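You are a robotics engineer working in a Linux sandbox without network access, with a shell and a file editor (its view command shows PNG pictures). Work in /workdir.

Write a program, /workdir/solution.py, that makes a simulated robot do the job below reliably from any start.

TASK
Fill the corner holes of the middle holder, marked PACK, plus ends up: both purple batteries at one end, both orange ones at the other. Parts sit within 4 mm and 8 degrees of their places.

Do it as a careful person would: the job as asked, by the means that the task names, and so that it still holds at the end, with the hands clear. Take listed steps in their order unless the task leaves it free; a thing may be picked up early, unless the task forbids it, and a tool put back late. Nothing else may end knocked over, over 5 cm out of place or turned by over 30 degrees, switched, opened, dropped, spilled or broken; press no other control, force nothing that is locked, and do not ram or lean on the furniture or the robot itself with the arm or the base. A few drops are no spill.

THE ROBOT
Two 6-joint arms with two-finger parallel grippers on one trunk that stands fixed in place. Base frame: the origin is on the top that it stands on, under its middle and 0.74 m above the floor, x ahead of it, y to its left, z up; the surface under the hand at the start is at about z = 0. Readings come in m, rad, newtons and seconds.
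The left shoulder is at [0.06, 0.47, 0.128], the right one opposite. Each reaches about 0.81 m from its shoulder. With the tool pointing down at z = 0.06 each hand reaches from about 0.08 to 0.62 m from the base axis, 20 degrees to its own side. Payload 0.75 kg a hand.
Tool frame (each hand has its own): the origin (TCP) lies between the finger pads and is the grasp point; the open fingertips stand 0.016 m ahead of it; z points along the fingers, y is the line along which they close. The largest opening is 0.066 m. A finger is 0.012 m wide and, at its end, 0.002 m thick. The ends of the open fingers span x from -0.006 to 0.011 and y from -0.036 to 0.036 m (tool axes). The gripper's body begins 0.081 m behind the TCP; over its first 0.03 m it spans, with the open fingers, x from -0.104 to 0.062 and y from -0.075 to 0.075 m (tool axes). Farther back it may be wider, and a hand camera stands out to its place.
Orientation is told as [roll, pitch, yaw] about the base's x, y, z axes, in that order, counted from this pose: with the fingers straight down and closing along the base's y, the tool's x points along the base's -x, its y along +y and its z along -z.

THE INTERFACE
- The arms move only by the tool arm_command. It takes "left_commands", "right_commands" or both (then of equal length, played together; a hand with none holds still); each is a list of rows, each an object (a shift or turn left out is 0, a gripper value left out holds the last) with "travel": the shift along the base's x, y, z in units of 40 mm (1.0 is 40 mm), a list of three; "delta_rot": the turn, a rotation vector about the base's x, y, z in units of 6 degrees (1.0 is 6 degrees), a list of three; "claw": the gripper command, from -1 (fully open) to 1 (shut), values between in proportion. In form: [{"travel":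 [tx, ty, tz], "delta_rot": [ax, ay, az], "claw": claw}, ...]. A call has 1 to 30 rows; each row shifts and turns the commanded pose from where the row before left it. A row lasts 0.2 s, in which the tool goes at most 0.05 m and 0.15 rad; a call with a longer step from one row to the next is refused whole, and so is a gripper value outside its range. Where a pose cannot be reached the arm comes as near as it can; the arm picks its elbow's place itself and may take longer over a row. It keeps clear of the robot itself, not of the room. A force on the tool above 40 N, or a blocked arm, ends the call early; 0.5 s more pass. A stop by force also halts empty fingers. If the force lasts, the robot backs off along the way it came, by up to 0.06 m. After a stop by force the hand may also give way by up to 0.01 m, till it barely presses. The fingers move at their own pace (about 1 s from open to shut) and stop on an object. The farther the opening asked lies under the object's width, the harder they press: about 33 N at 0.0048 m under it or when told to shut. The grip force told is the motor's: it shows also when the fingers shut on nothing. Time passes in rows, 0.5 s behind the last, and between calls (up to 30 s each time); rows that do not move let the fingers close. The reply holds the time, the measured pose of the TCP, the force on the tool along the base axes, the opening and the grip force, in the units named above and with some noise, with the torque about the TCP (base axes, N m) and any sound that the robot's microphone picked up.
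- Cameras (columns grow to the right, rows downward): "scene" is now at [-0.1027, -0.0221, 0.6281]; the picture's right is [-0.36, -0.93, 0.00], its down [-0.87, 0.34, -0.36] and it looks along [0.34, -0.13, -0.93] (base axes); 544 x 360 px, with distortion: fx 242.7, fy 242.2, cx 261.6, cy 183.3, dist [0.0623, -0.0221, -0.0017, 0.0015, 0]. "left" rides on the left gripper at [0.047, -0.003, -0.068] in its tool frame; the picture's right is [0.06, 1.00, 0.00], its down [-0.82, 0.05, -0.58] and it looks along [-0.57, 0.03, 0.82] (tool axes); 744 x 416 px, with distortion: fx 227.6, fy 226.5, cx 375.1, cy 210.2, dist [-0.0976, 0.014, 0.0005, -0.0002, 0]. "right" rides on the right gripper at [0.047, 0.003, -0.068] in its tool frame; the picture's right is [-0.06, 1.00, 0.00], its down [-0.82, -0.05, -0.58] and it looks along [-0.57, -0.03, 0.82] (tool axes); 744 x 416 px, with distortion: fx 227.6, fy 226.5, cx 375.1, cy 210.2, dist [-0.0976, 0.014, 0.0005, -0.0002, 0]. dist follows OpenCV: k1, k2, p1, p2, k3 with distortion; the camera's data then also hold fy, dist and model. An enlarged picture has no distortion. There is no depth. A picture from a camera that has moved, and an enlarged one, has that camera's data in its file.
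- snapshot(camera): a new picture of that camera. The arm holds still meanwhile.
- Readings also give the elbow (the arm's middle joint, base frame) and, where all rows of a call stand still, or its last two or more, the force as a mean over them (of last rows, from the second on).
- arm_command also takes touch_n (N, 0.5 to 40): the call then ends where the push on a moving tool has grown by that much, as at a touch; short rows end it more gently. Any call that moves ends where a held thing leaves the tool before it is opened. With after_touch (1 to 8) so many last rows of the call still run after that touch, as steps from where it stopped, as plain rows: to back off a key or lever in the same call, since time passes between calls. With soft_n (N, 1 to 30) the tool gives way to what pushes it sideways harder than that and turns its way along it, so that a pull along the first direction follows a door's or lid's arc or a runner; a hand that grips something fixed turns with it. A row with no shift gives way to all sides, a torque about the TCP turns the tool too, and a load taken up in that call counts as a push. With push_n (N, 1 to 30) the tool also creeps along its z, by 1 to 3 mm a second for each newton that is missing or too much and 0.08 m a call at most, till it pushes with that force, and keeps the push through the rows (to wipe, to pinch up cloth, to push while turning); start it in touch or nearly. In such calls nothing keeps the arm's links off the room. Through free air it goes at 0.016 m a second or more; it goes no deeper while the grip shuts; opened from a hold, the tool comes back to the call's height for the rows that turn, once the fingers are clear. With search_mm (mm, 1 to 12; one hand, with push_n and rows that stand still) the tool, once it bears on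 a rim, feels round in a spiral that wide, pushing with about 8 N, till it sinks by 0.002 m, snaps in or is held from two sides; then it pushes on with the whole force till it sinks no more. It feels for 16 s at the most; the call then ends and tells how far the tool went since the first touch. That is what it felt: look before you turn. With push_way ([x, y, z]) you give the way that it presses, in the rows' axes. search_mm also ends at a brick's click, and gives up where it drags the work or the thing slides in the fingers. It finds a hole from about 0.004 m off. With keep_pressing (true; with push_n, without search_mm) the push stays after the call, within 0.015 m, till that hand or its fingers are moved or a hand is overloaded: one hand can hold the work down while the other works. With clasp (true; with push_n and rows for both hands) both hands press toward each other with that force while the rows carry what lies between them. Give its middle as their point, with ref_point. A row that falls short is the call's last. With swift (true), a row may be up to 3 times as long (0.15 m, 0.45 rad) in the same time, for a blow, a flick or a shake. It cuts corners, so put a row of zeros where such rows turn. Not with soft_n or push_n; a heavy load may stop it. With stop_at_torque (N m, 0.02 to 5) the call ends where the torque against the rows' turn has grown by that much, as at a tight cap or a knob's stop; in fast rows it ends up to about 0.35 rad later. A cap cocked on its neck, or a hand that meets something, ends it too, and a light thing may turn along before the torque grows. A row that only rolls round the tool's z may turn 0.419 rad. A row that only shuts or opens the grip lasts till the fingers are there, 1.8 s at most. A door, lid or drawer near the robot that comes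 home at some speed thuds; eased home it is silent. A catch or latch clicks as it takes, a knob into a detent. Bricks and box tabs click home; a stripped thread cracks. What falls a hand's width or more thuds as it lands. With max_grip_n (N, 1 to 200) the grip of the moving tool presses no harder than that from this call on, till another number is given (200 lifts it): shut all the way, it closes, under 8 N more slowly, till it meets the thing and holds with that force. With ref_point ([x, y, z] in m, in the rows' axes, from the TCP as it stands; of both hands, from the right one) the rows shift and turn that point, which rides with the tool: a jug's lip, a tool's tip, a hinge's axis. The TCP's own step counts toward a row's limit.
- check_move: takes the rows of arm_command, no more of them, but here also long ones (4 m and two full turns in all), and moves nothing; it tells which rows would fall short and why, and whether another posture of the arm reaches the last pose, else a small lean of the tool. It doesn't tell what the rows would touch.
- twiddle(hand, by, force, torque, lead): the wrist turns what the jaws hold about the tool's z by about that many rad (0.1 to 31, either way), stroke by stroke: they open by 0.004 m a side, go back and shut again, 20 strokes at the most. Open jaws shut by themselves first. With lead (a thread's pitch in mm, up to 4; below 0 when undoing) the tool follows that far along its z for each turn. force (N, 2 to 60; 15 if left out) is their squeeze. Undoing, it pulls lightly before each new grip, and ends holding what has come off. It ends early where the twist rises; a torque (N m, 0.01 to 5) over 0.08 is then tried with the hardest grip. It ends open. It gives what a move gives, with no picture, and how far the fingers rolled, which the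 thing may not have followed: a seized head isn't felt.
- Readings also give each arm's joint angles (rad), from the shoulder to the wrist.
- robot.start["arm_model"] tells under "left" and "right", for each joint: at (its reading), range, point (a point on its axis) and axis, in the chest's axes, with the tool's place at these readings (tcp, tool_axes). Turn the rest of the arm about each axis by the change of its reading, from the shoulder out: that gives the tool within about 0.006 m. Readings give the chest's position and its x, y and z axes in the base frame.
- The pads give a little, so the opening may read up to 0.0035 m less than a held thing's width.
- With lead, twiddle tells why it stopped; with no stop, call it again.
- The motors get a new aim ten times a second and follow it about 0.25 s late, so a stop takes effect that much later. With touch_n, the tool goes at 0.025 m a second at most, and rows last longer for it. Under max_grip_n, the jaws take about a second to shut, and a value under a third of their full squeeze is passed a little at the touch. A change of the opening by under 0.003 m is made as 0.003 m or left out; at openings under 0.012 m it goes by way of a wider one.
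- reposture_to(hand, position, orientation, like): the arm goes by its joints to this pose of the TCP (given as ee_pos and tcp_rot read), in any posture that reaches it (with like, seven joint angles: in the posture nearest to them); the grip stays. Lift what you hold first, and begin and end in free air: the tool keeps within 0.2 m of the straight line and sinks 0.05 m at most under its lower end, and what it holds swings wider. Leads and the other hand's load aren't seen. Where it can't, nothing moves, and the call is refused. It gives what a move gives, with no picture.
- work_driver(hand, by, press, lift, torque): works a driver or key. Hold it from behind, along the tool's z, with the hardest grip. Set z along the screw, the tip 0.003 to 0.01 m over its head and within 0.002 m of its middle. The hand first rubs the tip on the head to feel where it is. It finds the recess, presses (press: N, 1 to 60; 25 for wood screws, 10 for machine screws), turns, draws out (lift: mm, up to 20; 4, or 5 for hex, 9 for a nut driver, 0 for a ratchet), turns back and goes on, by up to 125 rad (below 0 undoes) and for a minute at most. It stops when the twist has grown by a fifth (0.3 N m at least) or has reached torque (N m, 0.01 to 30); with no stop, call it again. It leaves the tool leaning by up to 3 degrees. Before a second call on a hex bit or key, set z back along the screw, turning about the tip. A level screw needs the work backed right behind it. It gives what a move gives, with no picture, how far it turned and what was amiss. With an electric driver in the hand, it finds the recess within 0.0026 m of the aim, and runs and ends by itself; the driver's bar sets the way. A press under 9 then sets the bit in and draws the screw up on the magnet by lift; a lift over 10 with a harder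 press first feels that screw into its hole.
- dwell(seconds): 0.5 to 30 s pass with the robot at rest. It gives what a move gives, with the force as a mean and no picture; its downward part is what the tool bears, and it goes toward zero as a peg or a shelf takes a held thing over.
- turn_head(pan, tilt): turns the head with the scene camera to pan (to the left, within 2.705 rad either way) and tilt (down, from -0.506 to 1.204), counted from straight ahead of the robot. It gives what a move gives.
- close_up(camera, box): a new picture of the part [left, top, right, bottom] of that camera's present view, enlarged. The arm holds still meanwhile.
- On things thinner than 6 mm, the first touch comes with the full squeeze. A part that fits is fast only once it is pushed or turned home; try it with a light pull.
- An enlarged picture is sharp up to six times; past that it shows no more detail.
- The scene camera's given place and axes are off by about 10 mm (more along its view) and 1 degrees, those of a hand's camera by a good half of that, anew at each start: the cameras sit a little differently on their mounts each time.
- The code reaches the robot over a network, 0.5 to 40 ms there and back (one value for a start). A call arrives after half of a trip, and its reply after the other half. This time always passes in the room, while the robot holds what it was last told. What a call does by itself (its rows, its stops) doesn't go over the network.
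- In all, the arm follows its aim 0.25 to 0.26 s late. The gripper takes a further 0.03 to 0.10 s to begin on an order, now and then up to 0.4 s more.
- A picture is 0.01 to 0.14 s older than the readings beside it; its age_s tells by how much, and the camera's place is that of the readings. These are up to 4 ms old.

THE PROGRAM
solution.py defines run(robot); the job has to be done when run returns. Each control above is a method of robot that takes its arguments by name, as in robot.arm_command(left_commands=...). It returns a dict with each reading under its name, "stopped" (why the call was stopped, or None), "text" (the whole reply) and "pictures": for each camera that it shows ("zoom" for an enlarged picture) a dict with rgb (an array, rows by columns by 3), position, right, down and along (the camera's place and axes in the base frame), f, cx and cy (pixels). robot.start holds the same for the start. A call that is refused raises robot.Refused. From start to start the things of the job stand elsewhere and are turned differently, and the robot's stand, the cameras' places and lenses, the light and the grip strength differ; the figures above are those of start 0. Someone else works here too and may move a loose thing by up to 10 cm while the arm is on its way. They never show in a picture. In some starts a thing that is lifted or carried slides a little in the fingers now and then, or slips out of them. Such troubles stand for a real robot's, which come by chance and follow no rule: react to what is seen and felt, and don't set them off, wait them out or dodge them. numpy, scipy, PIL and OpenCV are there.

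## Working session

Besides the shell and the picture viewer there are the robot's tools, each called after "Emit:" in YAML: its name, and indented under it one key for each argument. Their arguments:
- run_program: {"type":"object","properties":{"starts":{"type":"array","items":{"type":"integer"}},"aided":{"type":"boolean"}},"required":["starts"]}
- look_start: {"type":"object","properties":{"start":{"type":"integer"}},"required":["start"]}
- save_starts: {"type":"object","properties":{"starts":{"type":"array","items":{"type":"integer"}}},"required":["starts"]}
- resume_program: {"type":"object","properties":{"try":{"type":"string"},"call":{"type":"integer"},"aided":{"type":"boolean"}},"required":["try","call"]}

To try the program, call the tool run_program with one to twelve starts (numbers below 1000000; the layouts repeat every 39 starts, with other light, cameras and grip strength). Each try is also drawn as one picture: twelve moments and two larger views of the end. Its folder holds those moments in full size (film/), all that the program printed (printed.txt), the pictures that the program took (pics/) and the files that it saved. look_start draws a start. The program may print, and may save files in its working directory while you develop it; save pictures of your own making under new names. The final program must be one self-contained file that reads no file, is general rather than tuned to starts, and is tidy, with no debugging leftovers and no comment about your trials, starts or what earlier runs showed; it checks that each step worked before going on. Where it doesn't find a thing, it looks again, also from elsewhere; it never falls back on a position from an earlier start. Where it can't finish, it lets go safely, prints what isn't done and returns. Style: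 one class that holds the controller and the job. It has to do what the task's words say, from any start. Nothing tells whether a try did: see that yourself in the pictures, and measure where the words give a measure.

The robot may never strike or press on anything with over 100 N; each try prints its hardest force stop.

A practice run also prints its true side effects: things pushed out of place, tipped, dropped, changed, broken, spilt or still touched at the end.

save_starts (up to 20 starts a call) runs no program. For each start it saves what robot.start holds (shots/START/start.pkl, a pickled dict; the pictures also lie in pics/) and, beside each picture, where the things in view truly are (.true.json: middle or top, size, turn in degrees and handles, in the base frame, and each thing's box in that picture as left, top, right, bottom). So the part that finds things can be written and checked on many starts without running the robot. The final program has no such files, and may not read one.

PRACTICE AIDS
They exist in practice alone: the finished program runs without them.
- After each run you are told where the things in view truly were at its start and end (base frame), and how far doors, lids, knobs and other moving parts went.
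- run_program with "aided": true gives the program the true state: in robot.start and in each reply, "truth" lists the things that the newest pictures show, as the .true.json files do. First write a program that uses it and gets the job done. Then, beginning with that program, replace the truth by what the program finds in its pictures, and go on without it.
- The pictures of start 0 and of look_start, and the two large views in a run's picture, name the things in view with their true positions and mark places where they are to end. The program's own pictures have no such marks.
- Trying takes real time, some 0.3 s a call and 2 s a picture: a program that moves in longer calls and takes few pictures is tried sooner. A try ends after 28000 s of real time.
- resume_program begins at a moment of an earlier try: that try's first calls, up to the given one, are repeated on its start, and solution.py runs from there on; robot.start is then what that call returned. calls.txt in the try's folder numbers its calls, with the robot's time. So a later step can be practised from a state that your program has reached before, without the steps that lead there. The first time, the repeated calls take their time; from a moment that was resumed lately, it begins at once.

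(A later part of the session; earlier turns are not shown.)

```bash
cd /workdir && cat src/10_base.py src/20_vision.py
```

```text
"""Stand two purple and two orange AA batteries in the corner holes of the PACK holder.

The head camera finds the things. The hand cameras, calibrated on the fingertips, measure the
battery and the holder against the fingers, because the motors' readings are too coarse for
holes with half a millimetre of play. Lengths are in metres, angles in radians.
"""
from types import SimpleNamespace

import cv2
import numpy as np
from scipy.ndimage import map_coordinates
from scipy.spatial.transform import Rotation

UP = np.array([0.0, 0.0, 1.0])
FINGERS_DOWN = np.diag([-1.0, 1.0, -1.0])

# An AA battery, measured from its minus end.
COLOURS = ("purple", "orange")
RADIUS = 0.0071
LENGTH = 0.0505
BODY = (0.0005, 0.0479)
SHOULDER = 0.04865
CAP_RADIUS = {"plus": 0.00447, "minus": 0.0062}

# A holder: x runs along its length, the origin lies on the table under its middle.
TOP = 0.030
FLOOR = 0.003
TOP_HALF = np.array([0.045, 0.0275])
BASE_HALF = np.array([0.055, 0.0375])
HOLE_RADIUS = 0.0076
HOLES = np.array([[x, y, TOP] for x in (-0.03, 0.0, 0.03) for y in (-0.015, 0.015)])
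CORNERS = (0, 1, 4, 5)

TIP_AHEAD = 0.016
PADS_AHEAD = 0.010
TABLE_RGB = np.array([110.0, 80.0, 60.0], np.float32)


# ---------------------------------------------------------------- geometry

def unit(v):
    return v / np.linalg.norm(v, axis=-1, keepdims=True)


def turn(rotvec):
    return cv2.Rodrigues(np.asarray(rotvec, float))[0]


def rotvec_of(matrix):
    return Rotation.from_matrix(matrix).as_rotvec()


def swing(a, b):
    """The shortest rotation vector that takes direction a to direction b."""
    cross = np.cross(a, b)
    size = np.linalg.norm(cross)
    return cross / max(size, 1e-12) * np.arctan2(size, np.dot(a, b))


def wrap(angle, period=2 * np.pi):
    return (angle + period / 2) % period - period / 2


def heading(angle):
    return np.array([np.cos(angle), np.sin(angle), 0.0])


def bearing(way):
    return np.arctan2(way[1], way[0])


def holder_to_base(holder, points):
    return np.asarray(points) @ turn(holder.yaw * UP).T + np.r_[holder.xy, 0.0]


def base_to_holder(holder, points):
    return (np.asarray(points) - np.r_[holder.xy, 0.0]) @ turn(holder.yaw * UP)


# ---------------------------------------------------------------- pictures

def camera_axes(picture):
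    return Rotation.from_matrix([picture[key] for key in ("right", "down", "along")]).as_matrix()


def moved(view, rotation=None, shift=0.0, about=None):
    """The same picture, its camera turned about a point and shifted."""
    rotation = np.eye(3) if rotation is None else rotation
    about = view.eye if about is None else about
    return SimpleNamespace(**{**vars(view), "axes": view.axes @ rotation.T,
                              "eye": about + rotation @ (view.eye - about) + shift})


def pixels(view, points):
    q = (np.asarray(points) - view.eye) @ view.axes.T
    return q[..., :2] / np.maximum(q[..., 2:], 1e-3) * view.f + view.centre


def on_level(view, pixel, z):
    """Where the rays through these pixels meet the level z."""
    xy = (np.asarray(pixel, float) - view.centre) / view.f
    ray = np.concatenate([xy, np.ones_like(xy[..., :1])], -1) @ view.axes
    return view.eye + ray * (z - view.eye[2]) / np.minimum(ray[..., 2:], -1e-3)


def metres_per_pixel(view, point):
    return max((point - view.eye) @ view.axes[2], 0.01) / view.f


def sample(image, pixel):
    return map_coordinates(image, [pixel[..., 1], pixel[..., 0]], order=1, mode="nearest")


def in_picture(view, pixel, margin=0.0):
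    size = np.array(view.rgb.shape[1::-1])
    return np.all((pixel >= margin) & (pixel <= size - 1 - margin), axis=-1)


def in_sight(view, points, covers):
    """Which points lie in the picture and clear of the covers, each the corners of a convex body."""
    covered = np.zeros(view.rgb.shape[:2], np.uint8)
    for corners in covers:
        cv2.fillConvexPoly(covered, cv2.convexHull(np.int32(np.clip(pixels(view, corners), -2e4, 2e4))), 1)
    where = pixels(view, points)
    return in_picture(view, where, 3.0) & (sample(cv2.dilate(covered, np.ones((9, 9))), where) == 0)


def plan_view(tiles, low, high, cell):
    """Pictures from one place, joined into one that looks straight down on a part of the table."""
    eye, size = tiles[0].eye, np.int32((high - low) / cell)[::-1]
    plan = SimpleNamespace(eye=eye, f=eye[2] / cell, centre=((high - eye[:2]) / cell)[::-1],
                           axes=np.array([[0.0, -1.0, 0.0], [-1.0, 0.0, 0.0], [0.0, 0.0, -1.0]]),
                           rgb=np.zeros((size[1], size[0], 3), np.float32))
    table = on_level(plan, np.stack(np.meshgrid(np.arange(size[0]), np.arange(size[1])), -1), 0.0)
    for tile in tiles:
        where = pixels(tile, table).astype(np.float32)
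        shown = in_picture(tile, where, -1.0)
        plan.rgb[shown] = cv2.remap(tile.rgb, where, None, cv2.INTER_LINEAR, borderMode=cv2.BORDER_REPLICATE)[shown]
    return plan


def brightness(view):
    return (view.rgb[..., 0] + view.rgb[..., 1]) / 2


def colour_field(view, colour):
    """High on a battery of this colour, near zero on table, wood and fingers."""
    channel = 0 if colour == "orange" else 2
    return view.rgb[..., channel] - view.rgb[..., 1] * TABLE_RGB[channel] / TABLE_RGB[1]


def chroma(view):
    """The softened red channel, and the logarithms of red and blue over green."""
    soft = cv2.GaussianBlur(view.rgb, (0, 0), 1.0) + 8.0
    return soft[..., 0], np.log(soft[..., 0] / soft[..., 1]), np.log(soft[..., 2] / soft[..., 1])


def colour_mask(view, colour):
    """The pixels of a battery's colour, without the fringes of red and blue things."""
    level, red, blue = chroma(view)
    if colour == "orange":
        mask = (red > 0.62) | ((red > 0.38) & (red + blue > -0.06) & (level > 85))
        mask &= blue < -0.15
    else:
        mask = (red + blue > 0.14) & (red > 0.19) & (blue > -0.22) & (red < 0.7)
    foreign = np.uint8((blue - red > 0.2) | ((red > 0.85) & (red + blue > 0.6)))
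    foreign = cv2.dilate(cv2.morphologyEx(foreign, cv2.MORPH_OPEN, np.ones((5, 5))), np.ones((21, 21)))
    return mask & (level > 35) & (foreign == 0)


def clutter(plan):
    """The places in a plan view that do not show bare table."""
    level, red, blue = chroma(plan)
    bare = (abs(red - 0.29) < 0.1) & (abs(blue + 0.25) < 0.13) & (level > 50)
    rows, columns = np.nonzero(cv2.morphologyEx(np.uint8(~bare), cv2.MORPH_OPEN, np.ones((7, 7)))[::16, ::16])
    return on_level(plan, 16 * np.c_[columns, rows], 0.0)[:, :2]


def edge_frame(view, segments):
    """Middles and unit normals, in pixels, of short 3-D segments."""
    ends = pixels(view, segments)
    along = ends[:, 1] - ends[:, 0]
    along /= np.maximum(np.linalg.norm(along, axis=1, keepdims=True), 1e-9)
    return ends.mean(1), np.c_[-along[:, 1], along[:, 0]]


def best_shift(view, field, segments, reach):
    """The shift in pixels that lays an outline best on the rising edges of a field."""
    middle, normal = edge_frame(view, segments)
    step = max(reach / 20, 1.0)
    soft = cv2.GaussianBlur(field, (0, 0), step)
    grid = np.arange(-reach, reach + step, step)
    shifts = np.stack(np.meshgrid(grid, grid), -1).reshape(-1, 1, 2)
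    rise = sample(soft, middle + shifts + step * normal) - sample(soft, middle + shifts - step * normal)
    return shifts[np.argmax((np.sign(rise) * np.sqrt(abs(rise))).sum(1)), 0]


def fit_outline(field, model, start, sigma, reaches, contrast, prior=None):
    """Fit the parameters of model(x) -> (view, segments) to the edges of a field.

    The field rises to the right of each segment. Each round looks for edges within one of
    `reaches` (pixels). Returns the parameters and which segments lie on an edge.
    """
    field = cv2.GaussianBlur(field, (0, 0), 1.0)
    x, sigma = np.array(start, float), np.asarray(sigma, float)
    prior = x.copy() if prior is None else np.asarray(prior, float)
    for reach in np.maximum(reaches, 2.5):
        view, segments = model(x)
        middle, normal = edge_frame(view, segments)
        steps = np.arange(-reach - 1.5, reach + 1.6, 0.5)
        profile = sample(field, middle[:, None] + steps[:, None] * normal[:, None])
        rise = profile[:, 6:] - profile[:, :-6]
        steps = steps[3:-3]
        best = np.argmax(rise * np.exp(-0.7 * (steps / reach) ** 2), axis=1)
        rows = np.arange(len(best))
        for _ in range(4):
            best = np.clip(best, 1, len(steps) - 2)
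            best = best + np.argmax(rise[rows[:, None], best[:, None] + [-1, 0, 1]], axis=1) - 1
        best = np.clip(best, 1, len(steps) - 2)
        before, peak, after = (rise[rows, best + k] for k in (-1, 0, 1))
        fine = 0.25 * (before - after) / np.minimum(before - 2 * peak + after, -1e-6)
        target = middle + (steps[best] + np.clip(fine, -0.5, 0.5))[:, None] * normal
        found = (peak > contrast) & in_picture(view, target, 2.0)
        spread = max(reach / 4, 0.5)

        def misses(values):
            return np.sum((edge_frame(*model(values))[0] - target) * normal, axis=1)

        miss = misses(x)
        slopes = np.stack([misses(x + 1e-3 * d) - miss for d in np.diag(sigma)], 1) * 1e3
        change = np.zeros(len(x))
        for _ in range(8):
            weight = found / (1 + ((miss + slopes @ change) / spread) ** 2) ** 2 / spread ** 2 * 0.3
            change = -np.linalg.solve(slopes.T @ (slopes * weight[:, None]) + np.eye(len(x)),
                                      slopes.T @ (weight * miss) + (x - prior) / sigma)
        x = x + change * sigma
    return x, found & (abs(misses(x)) < 2 * spread)


def chain(points, step=None):
    """A line through the points, as segments no longer than step."""
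    points = np.asarray(points, float)
    if step:
        parts = [np.linspace(a, b, int(np.ceil(np.linalg.norm(b - a) / step)), endpoint=False)
                 for a, b in zip(points, points[1:])]
        points = np.vstack(parts + [points[-1:]])
    return np.stack([points[:-1], points[1:]], 1)


# ---------------------------------------------------------------- fingers

def finger_outline(opening):
    """The edges of both fingertips as the hand camera sees them, in the tool frame."""
    near, far = np.array([0.005, opening / 2, TIP_AHEAD]), np.array([-0.005, opening / 2, TIP_AHEAD])
    outer = near + [0.0, 0.0014, 0.0]
    right = np.vstack([chain([outer, outer + 0.016 * np.array([0.21, 0.436, -1.0])], 0.0006)[2:],
                       chain([far, near], 0.0004)[3:-3],
                       chain([far + 0.016 * np.array([-0.348, 0.1, -1.0]), far], 0.0006)[:-2]])
    return np.vstack([right[:, ::-1], right * [1, -1, 1]])


def fit_mount(view, opening):
    """How far the hand camera truly sits from its given place; view is in the tool frame."""
    outline, field = finger_outline(opening), brightness(view)
    fits = []
    for ahead in np.linspace(-0.02, 0.02, 5):
        tried = moved(view, shift=ahead * view.axes[2])
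        scale = metres_per_pixel(tried, TIP_AHEAD * UP)
        shift = best_shift(tried, field, outline, 0.02 / scale)
        fits.append(fit_outline(field, lambda x: (moved(view, turn(x[3] * view.axes[2]), x[:3]), outline),
                                np.r_[np.r_[-shift * scale, ahead] @ view.axes, 0.0], [0.005] * 3 + [0.01],
                                np.array([4, 3, 2, 1, 0.6, 0.4]) * 1e-3 / scale, 6.0))
    x, on_edge = max(fits, key=lambda fit: fit[1].mean())
    return turn(x[3] * view.axes[2]), x[:3], on_edge.mean()


# ---------------------------------------------------------------- holders

def holder_marks():
    """The dark finger joints round a holder's top, as (low corner, high corner)."""
    marks = []
    for axis, spans in enumerate(([(-3, 3), (9, 15), (21, 27), (33, 45)], [(-3, 3), (9, 15), (21.2, 27.5)])):
        for low, high in spans + [(-high, -low) for low, high in spans[1:]]:
            for side in (-1, 1):
                across = sorted([side * TOP_HALF[1 - axis], side * (TOP_HALF[1 - axis] - 0.003)])
                box = np.array([[low * 1e-3, across[0]], [high * 1e-3, across[1]]])
                marks.append(box[:, ::-1] if axis else box)
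    return np.array(marks)


def is_wood(xy):
    """Which points of a holder's top show light wood."""
    marks, xy = holder_marks(), xy[..., None, :]
    return (np.all(abs(xy[..., 0, :]) < TOP_HALF, -1)
            & np.all(np.linalg.norm(xy - HOLES[:, :2], axis=-1) > HOLE_RADIUS, -1)
            & ~np.any(np.all((xy > marks[:, 0]) & (xy < marks[:, 1]), -1), -1))


def holder_outline():
    """The rims of the holes and the edges between finger joints and light wood."""
    angles = np.linspace(0, 2 * np.pi, 41)
    ring = HOLE_RADIUS * np.c_[np.cos(angles), np.sin(angles), 0 * angles]
    parts = [chain(hole + ring) for hole in HOLES]
    for (x0, y0), (x1, y1) in holder_marks():
        corners = [[x, y, TOP] for x, y in ((x0, y0), (x1, y0), (x1, y1), (x0, y1), (x0, y0))]
        for side in chain(corners):
            inset = unit(side[1] - side[0]) * 0.0006
            parts.append(chain([side[0] + inset, side[1] - inset], 0.0013))
    segments = np.vstack(parts)
    outward = unit(np.cross(segments[:, 1] - segments[:, 0], UP))
    return segments[is_wood((segments.mean(1) + 0.0005 * outward)[:, :2])]


HOLDER_OUTLINE = holder_outline()


def seek_holders(view, middle, reach, least=0.5):
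    """Holders within reach of a point, best first, by matching their tops in a plan view."""
    cell = 0.0015
    half = np.ceil((np.asarray(reach) + 0.06) / cell * np.ones(2)).astype(int)
    grid = np.stack(np.meshgrid(np.arange(-half[0], half[0] + 1), np.arange(-half[1], half[1] + 1)), -1)
    places = grid * cell + middle[:2]
    where = pixels(view, np.dstack([places, np.full(places.shape[:2], TOP)])).astype(np.float32)
    blur = max(0.5 * cell / metres_per_pixel(view, np.r_[middle[:2], TOP]), 0.5)
    plan = cv2.remap(cv2.GaussianBlur(np.sqrt(brightness(view)), (0, 0), blur), where, None,
                     cv2.INTER_LINEAR, borderValue=float(np.sqrt(TABLE_RGB[:2].mean())))
    plan = cv2.GaussianBlur(plan, (0, 0), 0.8) - cv2.GaussianBlur(plan, (0, 0), 7.0)
    local = np.stack(np.meshgrid(*[np.arange(-36, 37) * cell] * 2), -1)
    inside = np.all(abs(local) < TOP_HALF, -1).astype(np.float32)
    pattern = cv2.GaussianBlur(is_wood(local).astype(np.float32), (0, 0), 1.0)
    yaws, scores = np.radians(np.arange(0, 180, 6)), []
    for yaw in yaws:
        spin = cv2.getRotationMatrix2D((36, 36), -np.degrees(yaw), 1.0)
        shape, mask = (cv2.warpAffine(image, spin, (73, 73)) for image in (pattern, inside))
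        shape = (shape - (shape * mask).sum() / mask.sum()) * mask
        energy = cv2.matchTemplate(plan * plan, mask, cv2.TM_CCORR) + 0.3 * mask.sum()
        scores.append(cv2.matchTemplate(plan, shape, cv2.TM_CCORR) / np.sqrt(energy * (shape ** 2).sum()))
    score, which = np.max(scores, 0), np.argmax(scores, 0)
    holders = []
    while score.max() > least and len(holders) < 5:
        row, column = np.unravel_index(np.argmax(score), score.shape)
        holders.append(SimpleNamespace(xy=places[row + 36, column + 36], yaw=yaws[which[row, column]],
                                       score=score[row, column]))
        cv2.circle(score, (int(column), int(row)), int(0.07 / cell), 0, -1)
    return holders


def levelled(view, x, about):
    """The view with its lean (x[0], x[1]) and height (x[2]) put right."""
    return moved(view, turn([x[0], x[1], 0.0]), x[2] * UP, about)


def fit_holder(view, guess, doubt, reach, covers):
    """The holder near a guess. As it stands level, it also tells the camera's lean and height."""
    about = np.r_[guess.xy, TOP]
    shown = in_sight(view, holder_to_base(guess, HOLDER_OUTLINE[:, 0]), covers)
    if shown.mean() < 0.12:
        return SimpleNamespace(score=0.0)

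    def model(x):
        return levelled(view, x, about), holder_to_base(SimpleNamespace(xy=x[3:5], yaw=x[5]), HOLDER_OUTLINE[shown])

    scale = metres_per_pixel(view, about)
    reaches = np.geomspace(reach, 0.0005, 7) / scale
    x, on_edge = fit_outline(brightness(view), model, np.r_[0, 0, 0, guess.xy, guess.yaw],
                             [doubt[0], doubt[0], doubt[1], 0.01, 0.01, 0.1], reaches, 10.0)
    score = on_edge.sum() / max(len(on_edge), 0.3 * len(shown))
    return SimpleNamespace(xy=x[3:5], yaw=x[5], score=score, view=levelled(view, x, about))


# ---------------------------------------------------------------- batteries

def new_battery(colour, foot, axis, hidden=0.0, **more):
    """A battery: the middle of its minus end, the way to its plus end, and its length within a hole."""
    return SimpleNamespace(colour=colour, foot=foot, axis=axis, hidden=hidden, **more)


def middle_of(battery):
    return battery.foot + LENGTH / 2 * battery.axis


def ends_of(battery):
    return np.array([battery.foot, battery.foot + LENGTH * battery.axis])


def is_upright(battery):
    return battery.axis[2] > 0.7


def nearest(batteries, battery, within):
    """Of these batteries, the one of the same colour that is nearest to the given one, or None."""
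    def apart(other):
        return np.linalg.norm((middle_of(other) - middle_of(battery))[:2])

    return min((other for other in batteries if other.colour == battery.colour and apart(other) < within),
               key=apart, default=None)


def circle(middle, axis, radius, angles, first):
    return middle + radius * (np.outer(np.cos(angles), first) + np.outer(np.sin(angles), np.cross(axis, first)))


def ring(middle, axis, radius):
    return circle(middle, axis, radius, np.linspace(0, 2 * np.pi, 49), unit(np.cross(axis, [0.5, 0.6, 0.62])))


def battery_outline(eye, foot, axis, hidden=0.0):
    """The silhouette of a battery whose first `hidden` metres are inside a hole."""
    ends = [foot + max(BODY[0], hidden) * axis, foot + BODY[1] * axis]
    aside = (eye - foot) - ((eye - foot) @ axis) * axis + 1e-9
    graze = np.arccos(min(RADIUS / np.linalg.norm(aside), 0.98))
    near, far = np.linspace(graze, -graze, 25), np.linspace(graze, 2 * np.pi - graze, 25)
    low = circle(ends[0], axis, RADIUS, far if (ends[0] - eye) @ axis > 0 else near, unit(aside))
    high = circle(ends[1], axis, RADIUS, far if (eye - ends[1]) @ axis > 0 else near, unit(aside))[::-1]
    return np.vstack([chain(low), chain(np.linspace(low[-1], high[0], 33)),
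                      chain(high), chain(np.linspace(high[-1], low[0], 33))])


def cap_outline(foot, axis):
    """The rim of the bare metal round the plus nub."""
    return chain(ring(foot + SHOULDER * axis, axis, CAP_RADIUS["plus"]))


def end_face(view, battery, end):
    """Middle of an end of the battery, and how squarely it faces the camera."""
    middle = battery.foot + (SHOULDER if end == "plus" else 0.0) * battery.axis
    return middle, unit(view.eye - middle) @ battery.axis * (1 if end == "plus" else -1)


def silhouette(view, battery, corner, size):
    """A square part of the picture positive on the battery's coloured wrap, negative on its metal."""
    drawn = np.zeros((size, size), np.float32)

    def fill(points, value):
        cv2.fillPoly(drawn, [np.int32((pixels(view, points) - corner) * 16)], value, shift=4)

    fill(battery_outline(view.eye, battery.foot, battery.axis, battery.hidden)[:, 0], 1.0)
    for end, radius in CAP_RADIUS.items():
        middle, facing = end_face(view, battery, end)
        if facing > 0:
            fill(ring(middle, battery.axis, radius), 0.0)
            fill(ring(middle, battery.axis, 0.55 * radius), -3.0)
    return drawn


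def shows_plus(battery):
    """Whether a fitted battery's plus end is where it is taken to be: only there colour rings the cap."""
    points = ring(end_face(battery.view, battery, "plus")[0], battery.axis, 0.0053)
    coloured = np.float32(colour_mask(battery.view, battery.colour))
    return sample(coloured, pixels(battery.view, points)).mean() > 0.55


def resting_poses(view, pixel, colour):
    """The ways in which a battery whose middle shows at this pixel may rest."""
    middle = on_level(view, pixel, (TOP + FLOOR + LENGTH) / 2)
    yield new_battery(colour, np.r_[middle[:2], FLOOR], UP, TOP - FLOOR)
    for level in (0.0, TOP):
        for axis in [UP] + [heading(angle) for angle in np.radians(np.arange(0, 180, 10))]:
            middle = on_level(view, pixel, level + (LENGTH / 2 if axis is UP else RADIUS))
            yield new_battery(colour, middle - LENGTH / 2 * axis, axis)


def look_alikes(view, battery):
    """The standing batteries whose plus ends would show just where this one's does."""
    pixel = pixels(view, ends_of(battery)[1])
    return [new_battery(battery.colour, on_level(view, pixel, level + LENGTH) - LENGTH * UP, UP, hidden)
            for level, hidden in ((0.0, 0.0), (FLOOR, TOP - FLOOR), (TOP, 0.0))]


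def is_borne(battery, holders):
    """Whether the table or the holders would bear the battery where it is."""
    places = [base_to_holder(holder, middle_of(battery))[:2] for holder in holders]
    if battery.hidden:
        return any(np.linalg.norm(place - HOLES[:, :2], axis=1).min() < 0.007 for place in places)
    return any(np.all(abs(place) < TOP_HALF) for place in places) == (battery.foot[2] > TOP / 2)


def explain_patch(view, mask, pixel, colour, holders):
    """The resting battery that best explains the mask round a pixel, and the pixels that it covers."""
    half = int(np.clip(0.05 / metres_per_pixel(view, on_level(view, pixel, 0.04)), 8, 200))
    corner, slide = np.int32(pixel) - half, half // 2
    evidence = cv2.warpAffine(2 * mask - 0.7, np.c_[np.eye(2), slide - corner], (2 * (half + slide),) * 2)
    tried = []
    for battery in resting_poses(view, pixel, colour):
        shape = silhouette(view, battery, corner, 2 * half)
        _, gain, _, at = cv2.minMaxLoc(cv2.matchTemplate(evidence, shape, cv2.TM_CCORR))
        shift, middle = np.array(at) - slide, middle_of(battery)
        battery.foot = battery.foot + on_level(view, pixels(view, middle) + shift, middle[2]) - middle
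        battery.score = gain / (1.3 * (shape > 0).sum() + 2.1 * (shape < 0).sum() + 1)
        merit = gain * max(battery.score, 0.0) ** 0.7 * (1.0 if is_borne(battery, holders) else 0.8)
        tried.append((merit, battery, shape, corner + shift))
    _, battery, shape, corner = max(tried, key=lambda entry: entry[0])
    covered = cv2.dilate(np.float32(shape != 0), np.ones((half // 12 * 2 + 1,) * 2))
    return battery, cv2.warpAffine(covered, np.c_[np.eye(2), corner], mask.shape[::-1]) > 0


def find_batteries(view, holders):
    """The resting batteries that the coloured patches of a picture show."""
    found = []
    for colour in COLOURS:
        mask = cv2.morphologyEx(np.uint8(colour_mask(view, colour)), cv2.MORPH_CLOSE, np.ones((3, 3)))
        mask = np.float32(cv2.morphologyEx(mask, cv2.MORPH_OPEN, np.ones((3, 3))))
        for _ in range(6):
            count, labels, stats, centres = cv2.connectedComponentsWithStats(np.uint8(mask))
            if count < 2:
                break
            patch = 1 + np.argmax(stats[1:, cv2.CC_STAT_AREA])
            battery, covered = explain_patch(view, mask, centres[patch], colour, holders)
            if battery.score > 0.33 and stats[patch, cv2.CC_STAT_AREA] < 2.5 * covered.sum():
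                found.append(battery)
                mask[covered] = 0
            else:
                mask[labels == patch] = 0
    return found


def fit_battery(view, guess, doubt, reach):
    """The resting battery near a guess, with the camera's lean and height that it tells."""
    about = guess.foot + LENGTH / 2 * guess.axis
    capped = end_face(view, guess, "plus")[1] > 0.55

    def place(x):
        axis = turn(x[5] * UP) @ guess.axis
        return about + [x[3], x[4], 0.0] - LENGTH / 2 * axis, axis

    def model(x):
        seen_from = levelled(view, x, about)
        outline = battery_outline(seen_from.eye, *place(x), guess.hidden)
        return seen_from, np.vstack([outline, cap_outline(*place(x))]) if capped else outline

    reaches = np.geomspace(reach, 0.0005, 7) / metres_per_pixel(view, about)
    x, on_edge = fit_outline(colour_field(view, guess.colour), model, np.zeros(6),
                             [doubt[0], doubt[0], doubt[1], 0.01, 0.01, 0.2], reaches, 6.0)
    return new_battery(guess.colour, *place(x), guess.hidden, score=on_edge.mean(), raised=x[2],
                       view=levelled(view, x, about))


def shifted_in_pads(held, slid, swung):
    """A held battery after it has slid along its axis and swung between the pads (tool frame)."""
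    pads, spin = PADS_AHEAD * UP, turn([0.0, swung, 0.0])
    return new_battery(held.colour, pads + spin @ (held.foot - slid * held.axis - pads), spin @ held.axis)


def fit_held(view, guess, reach, hidden=0.0):
    """The battery in the fingers; view and guess are in the tool frame."""
    sideways = unit(np.cross([0.0, 1.0, 0.0], guess.axis))
    capped = end_face(view, guess, "plus")[1] > 0.55

    def place(x):
        battery = shifted_in_pads(guess, x[0], x[1])
        axis = turn(x[4] * sideways) @ battery.axis
        return middle_of(battery) + x[2] * sideways + [0.0, x[3], 0.0] - LENGTH / 2 * axis, axis

    def outline(x):
        segments = battery_outline(view.eye, *place(x), hidden)
        return np.vstack([segments, cap_outline(*place(x))]) if capped else segments

    points = outline(np.zeros(5))[:, 0]
    shaded = (abs(points[:, 1]) > 0.0052) & (points[:, 2] < TIP_AHEAD + 0.001) & (abs(points[:, 0]) < 0.013)
    used = ~shaded & ((points - guess.foot) @ guess.axis > hidden + 1e-4)
    reaches = np.geomspace(reach, 0.0006, 7) / metres_per_pixel(view, guess.foot)
    x, on_edge = fit_outline(colour_field(view, guess.colour), lambda x: (view, outline(x)[used]), np.zeros(5),
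                             [reach, 30 * reach, 0.2 * reach, 0.0004, 0.015], reaches, 3.0)
    return new_battery(guess.colour, *place(x), hidden, score=on_edge.mean(), view=view)
```

```bash
cd /workdir && cat src/25_arm.py src/30_control.py
```

```text
# ---------------------------------------------------------------- arm kinematics

def arm_chain(model, chest):
    """The six turning joints of an arm, in the base frame."""
    used = [k for k, axis in enumerate(model["axis"]) if any(axis)]
    take = lambda key: np.array(model[key], float)[used]
    return SimpleNamespace(used=used, at=take("at"), range=take("range"), points=take("point") + chest,
                           axes=unit(take("axis")), tcp=np.array(model["tcp"]) + chest,
                           tool=Rotation.from_matrix(np.transpose(model["tool_axes"])).as_matrix())


def forward(arm, joints):
    """Place and axes of the tool, and its Jacobian."""
    rotation, shift, axes, points = np.eye(3), np.zeros(3), [], []
    for axis, point, angle in zip(arm.axes, arm.points, joints - arm.at):
        axes.append(rotation @ axis)
        points.append(rotation @ point + shift)
        step = turn(axis * angle)
        shift, rotation = shift + rotation @ (point - step @ point), rotation @ step
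    place = rotation @ arm.tcp + shift
    return place, rotation @ arm.tool, np.c_[np.cross(axes, place - np.array(points)), axes].T


def inverse(arm, place, axes, joints):
    """The joint angles near `joints` that give this pose, or None if there are none."""
    for _ in range(60):
        now, now_axes, jacobian = forward(arm, joints)
        error = np.r_[place - now, rotvec_of(axes @ now_axes.T)]
        if abs(error).max() < 1e-6:
            return joints
        step = np.linalg.solve(jacobian.T @ jacobian + 1e-7 * np.eye(6), jacobian.T @ error)
        joints = joints + step * min(1.0, 0.3 / abs(step).max())
    return None


def tool_axes(yaw, tilt=0.0):
    """Fingers down, the camera looking along yaw; tilt swings the fingertips that way."""
    return turn(yaw * UP) @ turn([0.0, -tilt, 0.0]) @ FINGERS_DOWN


def between(start, end, step, angle_step):
    """Poses along the straight way from one pose to another, the last included."""
    shift, spin = end[0] - start[0], rotvec_of(end[1] @ start[1].T)
    count = max(1, int(np.ceil(max(np.linalg.norm(shift) / step, np.linalg.norm(spin) / angle_step))))
    return [(start[0] + shift * k / count, turn(spin * k / count) @ start[1]) for k in range(1, count + 1)]


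def through(stops):
    """Poses at a travelling pace along straight ways from stop to stop."""
    return [pose for start, end in zip(stops, stops[1:]) for pose in between(start, end, 0.03, 0.12)]


def rows_through(poses):
    """The command rows that lead from the first of these poses through the others."""
    return [{"travel": ((end[0] - start[0]) / 0.04).tolist(),
             "delta_rot": (np.degrees(rotvec_of(end[1] @ start[1].T)) / 6).tolist()}
            for start, end in zip(poses, poses[1:])]


# ---------------------------------------------------------------- room to move

def new_grip(opening, yaw=0.0, tilt=0.0, along=0.0, width=2 * RADIUS):
    """A way to take a battery: how the open hand stands, where along it, and how wide it is there."""
    return SimpleNamespace(opening=opening, yaw=yaw, tilt=tilt, along=along, width=width)


def finger_points(opening):
    """Points on the tapering fingers, in the tool frame."""
    return np.array([[x, side * (opening / 2 + y), TIP_AHEAD - back]
                     for back in np.arange(0.0, 0.07, 0.006) for side in (-1, 1)
                     for x in np.linspace(-0.005 - 0.348 * back, 0.005 + 0.21 * back, 3)
                     for y in np.linspace(0.0, 0.002 + 0.436 * back, 3)])


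def body_points():
    """Points on the gripper's body and its camera, in the tool frame."""
    half = np.array([[0.062, 0.025], [0.03, 0.075], [-0.03, 0.075], [-0.104, 0.03]])
    rim = chain(np.vstack([half, half[::-1] * [1, -1], half[:1]]), 0.02)[:, 0]
    return np.array([[x, y, z] for z in (-0.081, -0.115, -0.15) for x, y in np.vstack([rim, rim / 2])]
                    + [[0.047, 0.0, -0.063]])


BODY_POINTS = body_points()


def gap_to_rod(points, start, end, radius):
    along = np.clip((points - start) @ (end - start) / np.sum((end - start) ** 2), 0, 1)
    return np.linalg.norm(points - start - along[:, None] * (end - start), axis=1).min() - radius


def gap_to_posts(points, places, radius, top):
    aside = np.linalg.norm(points[:, None, :2] - np.reshape(places, (-1, 2)), axis=2).min(1, initial=1.0)
    return np.hypot(np.maximum(aside - radius, 0), np.maximum(points[:, 2] - top, 0)).min()


def gap_to_holder(points, holder):
    local = base_to_holder(holder, points)
    return np.linalg.norm(np.maximum(np.c_[abs(local[:, :2]) - TOP_HALF, local[:, 2] - TOP], 0), axis=1).min()


def gap_to_trunk(points):
    """The distance to the mast, its foot and the two shoulders."""
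    shoulders = [[0.06, 0.47], [0.06, -0.47]]
    return min(gap_to_rod(points, np.array([0.008, 0.0, 0.0]), np.array([-0.11, 0.0, 0.4]), 0.032),
               gap_to_posts(points, [0.0, 0.0], 0.053, 0.025),
               gap_to_posts(points, shoulders, 0.1, 0.022),
               gap_to_posts(points, shoulders, 0.055, 0.15))


# ---------------------------------------------------------------- the robot

class BatteryPacker:
    """Controls the two arms and does the job. A step that did not work raises RuntimeError."""

    ROUNDS = 18
    OPEN = 0.066
    STRADDLE = 0.032
    LOOSE = 0.025
    GRIP_HEIGHT = 0.038
    HOVER = 0.14
    SLANT = np.radians(45)
    LEAN = np.radians(14)
    TWIST = np.radians(10)
    PLAY = np.array([0.002, 0.011, 0.004, 0.003, 0.003, 0.002])

    def __init__(self, robot):
        self.robot = robot
        self.reading = robot.start
        self.lenses = robot.start["pictures"]
        self.gains = {name: np.ones(3, np.float32) for name in self.lenses}
        self.hands = [self.new_hand(name) for name in ("left", "right")]
        self.holders, self.batteries, self.clutter = [], [], np.zeros((0, 2))
        self.pack = None
        self.wanted = {}
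        self.filled = set()
        self.tried = []

    # ------------------------------------------------------------ readings

    def new_hand(self, name):
        arm = arm_chain(self.reading["arm_model"][name], np.array(self.reading["chest position"]))
        picture = self.lenses[name]
        mount = (arm.tool.T @ (picture["position"] - arm.tcp), camera_axes(picture) @ arm.tool)
        return SimpleNamespace(name=name, side=1 if name == "left" else -1, arm=arm, shoulder=arm.points[0][:2],
                               joints=arm.at, aim=arm.at, slack=np.zeros(6), read=(arm.tcp, arm.tool),
                               given_mount=mount, mount=mount, calibrated=False,
                               lean=np.eye(3), offset=np.zeros(3), held=None)

    @staticmethod
    def note_pose(hand, place, axes):
        hand.read = (place, axes)
        joints = inverse(hand.arm, place, axes, hand.joints)
        hand.joints = hand.joints if joints is None else joints

    def note(self, reply):
        self.reading = reply
        for hand in self.hands:
            hand.joints = np.array(reply[hand.name + "_joint angles"])[hand.arm.used]
            axes = Rotation.from_euler("xyz", reply[hand.name + "_tcp_rot"]).as_matrix() @ FINGERS_DOWN
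            self.note_pose(hand, np.array(reply[hand.name + "_ee_pos"]), axes)

    @staticmethod
    def pose(hand):
        """Where the tool is believed to be: its reading, put right by what its camera saw."""
        return hand.read[0] + hand.offset, hand.lean @ hand.read[1]

    def opening(self, hand):
        return self.reading[hand.name + "_gripper_width"]

    def carried(self, hand):
        """The held battery in the base frame."""
        place, axes = self.pose(hand)
        return new_battery(hand.held.colour, place + axes @ hand.held.foot, axes @ hand.held.axis)

    # ------------------------------------------------------------ moving

    @staticmethod
    def joints_for(hand, pose, near):
        joints = inverse(hand.arm, pose[0] - hand.offset, hand.lean.T @ pose[1], near)
        if joints is None or abs(joints - near).max() > 0.7:
            return None
        return joints if np.all((joints > hand.arm.range[:, 0]) & (joints < hand.arm.range[:, 1])) else None

    def send(self, hand, aims):
        """Command these joint angles one after the other."""
        poses = [forward(hand.arm, hand.aim)[:2]]
        for aim in aims:
            poses += between(poses[-1], forward(hand.arm, aim)[:2], 0.048, 0.145)
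        rows, hand.aim = rows_through(poses), aims[-1]
        for first in range(0, len(rows), 30):
            self.note(self.robot.arm_command(**{hand.name + "_commands": rows[first:first + 30]}))
            if self.reading["stopped"]:
                hand.aim, hand.slack = hand.joints, np.zeros(6)
                raise RuntimeError(f"the {hand.name} arm was stopped: {self.reading['stopped']}")
        if hand.held and self.opening(hand) < RADIUS:
            raise RuntimeError(f"the {hand.held.colour} battery slipped out of the fingers")

    def follow(self, hand, poses):
        """Go through these poses, leading each joint by the play that its friction causes."""
        expected, goal, slack = hand.joints, hand.joints, hand.slack
        sag, aims = hand.aim - hand.slack - hand.joints, []
        for pose in poses:
            goal = self.joints_for(hand, pose, goal)
            if goal is None:
                raise RuntimeError(f"the {hand.name} hand cannot reach {pose[0].round(3)}")
            turning = abs(goal - expected) > 0.0012
            slack = np.where(turning, np.sign(goal - expected) * self.PLAY, slack)
            expected = np.where(turning, goal, expected)
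            aims.append(expected + sag + slack)
        hand.slack = slack
        self.send(hand, aims)

    def move(self, hand, place, axes=None, step=0.02):
        now = self.pose(hand)
        self.follow(hand, between(now, (np.asarray(place), now[1] if axes is None else axes), step, 0.08))

    def rise(self, hand, height, step=0.01):
        self.move(hand, self.pose(hand)[0] + height * UP, step=step)

    def steer(self, hand, shift, spin=(0.0, 0.0, 0.0), step=0.002):
        """Shift the held battery's foot, and turn the battery about it."""
        axes = turn(spin) @ self.pose(hand)[1]
        self.move(hand, self.carried(hand).foot + shift - axes @ hand.held.foot, axes, step)

    def nudge(self, hand, shift, twist=0.0):
        """Shift the held battery's foot sideways by the wrist alone, which has little friction."""
        place, axes, jacobian = forward(hand.arm, hand.joints)
        at_foot = jacobian[:3] + np.cross(jacobian[3:].T, axes @ hand.held.foot).T
        change = np.zeros(6)
        change[3:5] = np.linalg.lstsq(at_foot[:2, 3:5], shift[:2], rcond=0.1)[0]
        slack = np.where(abs(change) > 0.001, np.sign(change) * self.PLAY, hand.slack)
        change, hand.slack = change + slack - hand.slack, slack
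        rolls = twist * np.array([1, -1, 1, -1, 0] if twist else [0])
        self.send(hand, [hand.aim + change * min(1.0, (k + 1) / 2 if twist else 1.0) + np.r_[np.zeros(5), roll]
                         for k, roll in enumerate(rolls)])

    def lower_to_touch(self, hand, most):
        """Sink in small steps until the hand comes no lower, then take the push off."""
        free_lead, stalled = hand.aim - hand.joints, 0
        for _ in range(int(most / 0.002)):
            height = hand.read[0][2]
            self.rise(hand, -0.003)
            stalled = stalled + 1 if height - hand.read[0][2] < 0.0012 else 0
            if stalled == 3:
                return self.send(hand, [hand.joints + free_lead])
        raise RuntimeError("found nothing to set the battery on")

    def set_grip(self, hand, opening):
        claw = float(np.clip(1 - 2 * opening / self.OPEN, -1, 1))
        for _ in range(3):
            self.note(self.robot.arm_command(**{hand.name + "_commands": [{"claw": claw}]}))
            if abs(self.opening(hand) - opening) < 0.004 or self.reading[hand.name + "_grip_force"] > 8:
                return

    # ------------------------------------------------------------ finding ways

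    @staticmethod
    def stretch(hand, place):
        return np.linalg.norm(place[:2] - hand.shoulder)

    def drawn_in(self, hand, place):
        """The place, drawn toward the shoulder if a hand that points down could not get there."""
        most = np.sqrt(0.585 ** 2 - (place[2] + 0.07) ** 2)
        return np.r_[hand.shoulder + (place[:2] - hand.shoulder) * min(1.0, most / self.stretch(hand, place)), place[2]]

    def room(self, pose, opening):
        """How far a hand at this pose stays from the trunk and from everything on the table."""
        body = pose[0] + BODY_POINTS @ pose[1].T
        points = np.vstack([body, pose[0] + finger_points(opening) @ pose[1].T])
        return min([gap_to_trunk(points), gap_to_posts(body, self.clutter, 0.015, 0.08), body[:, 2].min() - 0.005]
                   + [gap_to_holder(points, holder) for holder in self.holders]
                   + [gap_to_rod(points, *ends_of(battery), RADIUS) for battery in self.batteries])

    def is_passable(self, hand, stops):
        """Whether the arm can go straight from stop to stop, clear of its limits and of the trunk."""
        stops = [self.pose(hand)] + stops
        poses, joints = through(stops), hand.joints
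        for pose in poses:
            joints = self.joints_for(hand, pose, joints)
            if joints is None:
                return False
        if np.any((joints < hand.arm.range[:, 0] + 0.15) | (joints > hand.arm.range[:, 1] - 0.15)):
            return False
        gaps = [gap_to_trunk(place + BODY_POINTS @ axes.T) for place, axes in stops[:1] + poses]
        if min(gaps) < min(0.02, gaps[0], gaps[-1]) - 0.002:
            return False
        return "short" not in self.robot.check_move(**{hand.name + "_commands": rows_through(stops)})["text"]

    def travel(self, hand, pose, then=()):
        """Go to a pose over the tops of all things, if a way leads there and on through `then`."""
        here = self.pose(hand)
        points = np.vstack([BODY_POINTS, [TIP_AHEAD * UP], *([ends_of(hand.held)] if hand.held else [])])
        tops = [ends_of(battery)[:, 2].max() for battery in self.batteries] + [FLOOR + LENGTH]
        hanging = max(-(points @ axes[2]).min() for axes in (here[1], pose[1], FINGERS_DOWN))
        safe = max(tops) + 0.025 + hanging
        start, end = (self.drawn_in(hand, np.r_[place[:2], max(place[2], safe)]) for place in (here[0], pose[0]))
        out, back = (np.r_[max(place[0], 0.2), place[1:]] for place in (start, end))
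        middle = (out + back) / 2
        untwisted = middle, tool_axes(bearing(middle[:2] - hand.shoulder))
        for detour in ([], [untwisted], [(out, here[1]), untwisted, (back, pose[1])]):
            stops = [(start, here[1]), *detour, (end, pose[1]), pose]
            if self.is_passable(hand, stops + list(then)):
                self.follow(hand, through([here] + stops))
                return True
        return False

    def hover(self, hand, place, yaw):
        """Bring the tool to a place, pointing down and turned as near to this yaw as can be."""
        return any(self.travel(hand, (self.drawn_in(hand, np.asarray(place)), tool_axes(yaw + off)))
                   for off in np.radians([0, 30, -30, 60, -60, 90, -90, 135, -135]))

    def park(self, hand):
        place = np.array([0.33, 0.45 * hand.side, 0.22])
        if np.linalg.norm(self.pose(hand)[0] - place) > 0.04 and not self.hover(hand, place, 0.0):
            self.move(hand, np.r_[self.pose(hand)[0][:2], place[2]])
            self.move(hand, place, tool_axes(0.0))

    # ------------------------------------------------------------ looking

    def box_round(self, camera, rays):
        """The part of a camera's picture that holds these directions (camera axes)."""
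        lens = self.lenses[camera]
        xy = np.clip(rays[:, :2] / np.maximum(rays[:, 2:], 0.02), -2.0, 2.0)
        square = np.minimum((xy ** 2).sum(1, keepdims=True), 4.0)
        k1, k2 = lens.get("dist", (0.0, 0.0))[:2]
        where = xy * (1 + k1 * square + k2 * square ** 2) * lens["f"] + [lens["cx"], lens["cy"]]
        size = np.array(lens["rgb"].shape[1::-1])
        half = size * np.clip((np.ptp(where, axis=0) / size).max(), 1 / 6, 1) / 2
        middle = np.clip((where.min(0) + where.max(0)) / 2, half, size - half)
        return np.rint(np.r_[middle - half, middle + half]).astype(int).tolist()

    def picture(self, camera, box):
        shot = self.robot.close_up(camera=camera, box=box)["pictures"]["zoom"]
        return SimpleNamespace(rgb=shot["rgb"].astype(np.float32) * self.gains[camera], f=shot["f"],
                               centre=np.array([shot["cx"], shot["cy"]]), eye=np.array(shot["position"]),
                               axes=camera_axes(shot))

    def look(self, hand, points, margin):
        """A close picture of these points (base frame) and a margin round them."""
        place, axes = self.pose(hand)
        rays = ((np.atleast_2d(points) - place) @ axes - hand.mount[0]) @ hand.mount[1].T
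        corners = margin * np.array([[1, 1, 0], [-1, -1, 0]])
        view = self.picture(hand.name, self.box_round(hand.name, (rays[:, None] + corners).reshape(-1, 3)))
        axes = view.axes.T @ hand.given_mount[1]
        self.note_pose(hand, view.eye - axes @ hand.given_mount[0], axes)
        return self.placed(hand, view)

    def placed(self, hand, view):
        """A hand camera's view from where the tool is now believed to be."""
        place, axes = self.pose(hand)
        return SimpleNamespace(**{**vars(view), "eye": place + axes @ hand.mount[0], "axes": hand.mount[1] @ axes.T})

    @staticmethod
    def from_tool(hand, view):
        """A hand camera's view, told in the tool frame."""
        return SimpleNamespace(**{**vars(view), "eye": hand.mount[0], "axes": hand.mount[1]})

    def adopt(self, hand, found):
        """Take over the lean and height that a fit has told; the thing keeps its place by the tool."""
        axes = found.view.axes.T @ hand.mount[1]
        place = found.view.eye - axes @ hand.mount[0]
        shift = np.r_[(self.pose(hand)[0] - place)[:2], 0.0]
        lean, offset = axes @ hand.read[1].T, place + shift - hand.read[0]
        if np.linalg.norm(rotvec_of(lean)) > 0.22 or abs(offset[2]) > 0.021:
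            raise RuntimeError(f"the {hand.name} camera's view does not agree with the arm's readings")
        hand.lean, hand.offset = lean, offset
        found.view = moved(found.view, shift=shift)
        if hasattr(found, "xy"):
            found.xy = found.xy + shift[:2]
        else:
            found.foot = found.foot + shift
        return found

    def balance(self, camera, view):
        """Set a camera's colour gains from a view that shows mostly table."""
        red, _, blue = pixel_rows = view.rgb.reshape(-1, 3)[::7].T
        change = np.float32(TABLE_RGB / np.median(pixel_rows[:, (red > 1.2 * blue) & (red > 0.5 * np.median(red))], axis=1))
        self.gains[camera] = self.gains[camera] * change
        view.rgb *= change

    def calibrate(self, hand):
        """Find the hand camera's true place from the open fingertips, with the table behind them."""
        self.set_grip(hand, self.OPEN)
        for x, y in ((0.27, 0.12), (0.22, 0.22), (0.33, 0.03), (0.2, 0.08)):
            if self.hover(hand, [x, y * hand.side, 0.16], 0.0):
                place, axes = self.pose(hand)
                tips = finger_outline(self.opening(hand))[:, 0]
                view = self.from_tool(hand, self.look(hand, place + tips @ axes.T, 0.02))
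                self.balance(hand.name, view)
                spin, shift, share = fit_mount(view, self.opening(hand))
                if share > 0.88:
                    hand.mount, hand.calibrated = (view.eye + shift, view.axes @ spin.T), True
                    return
        raise RuntimeError(f"the {hand.name} camera does not show the fingertips clearly")
```

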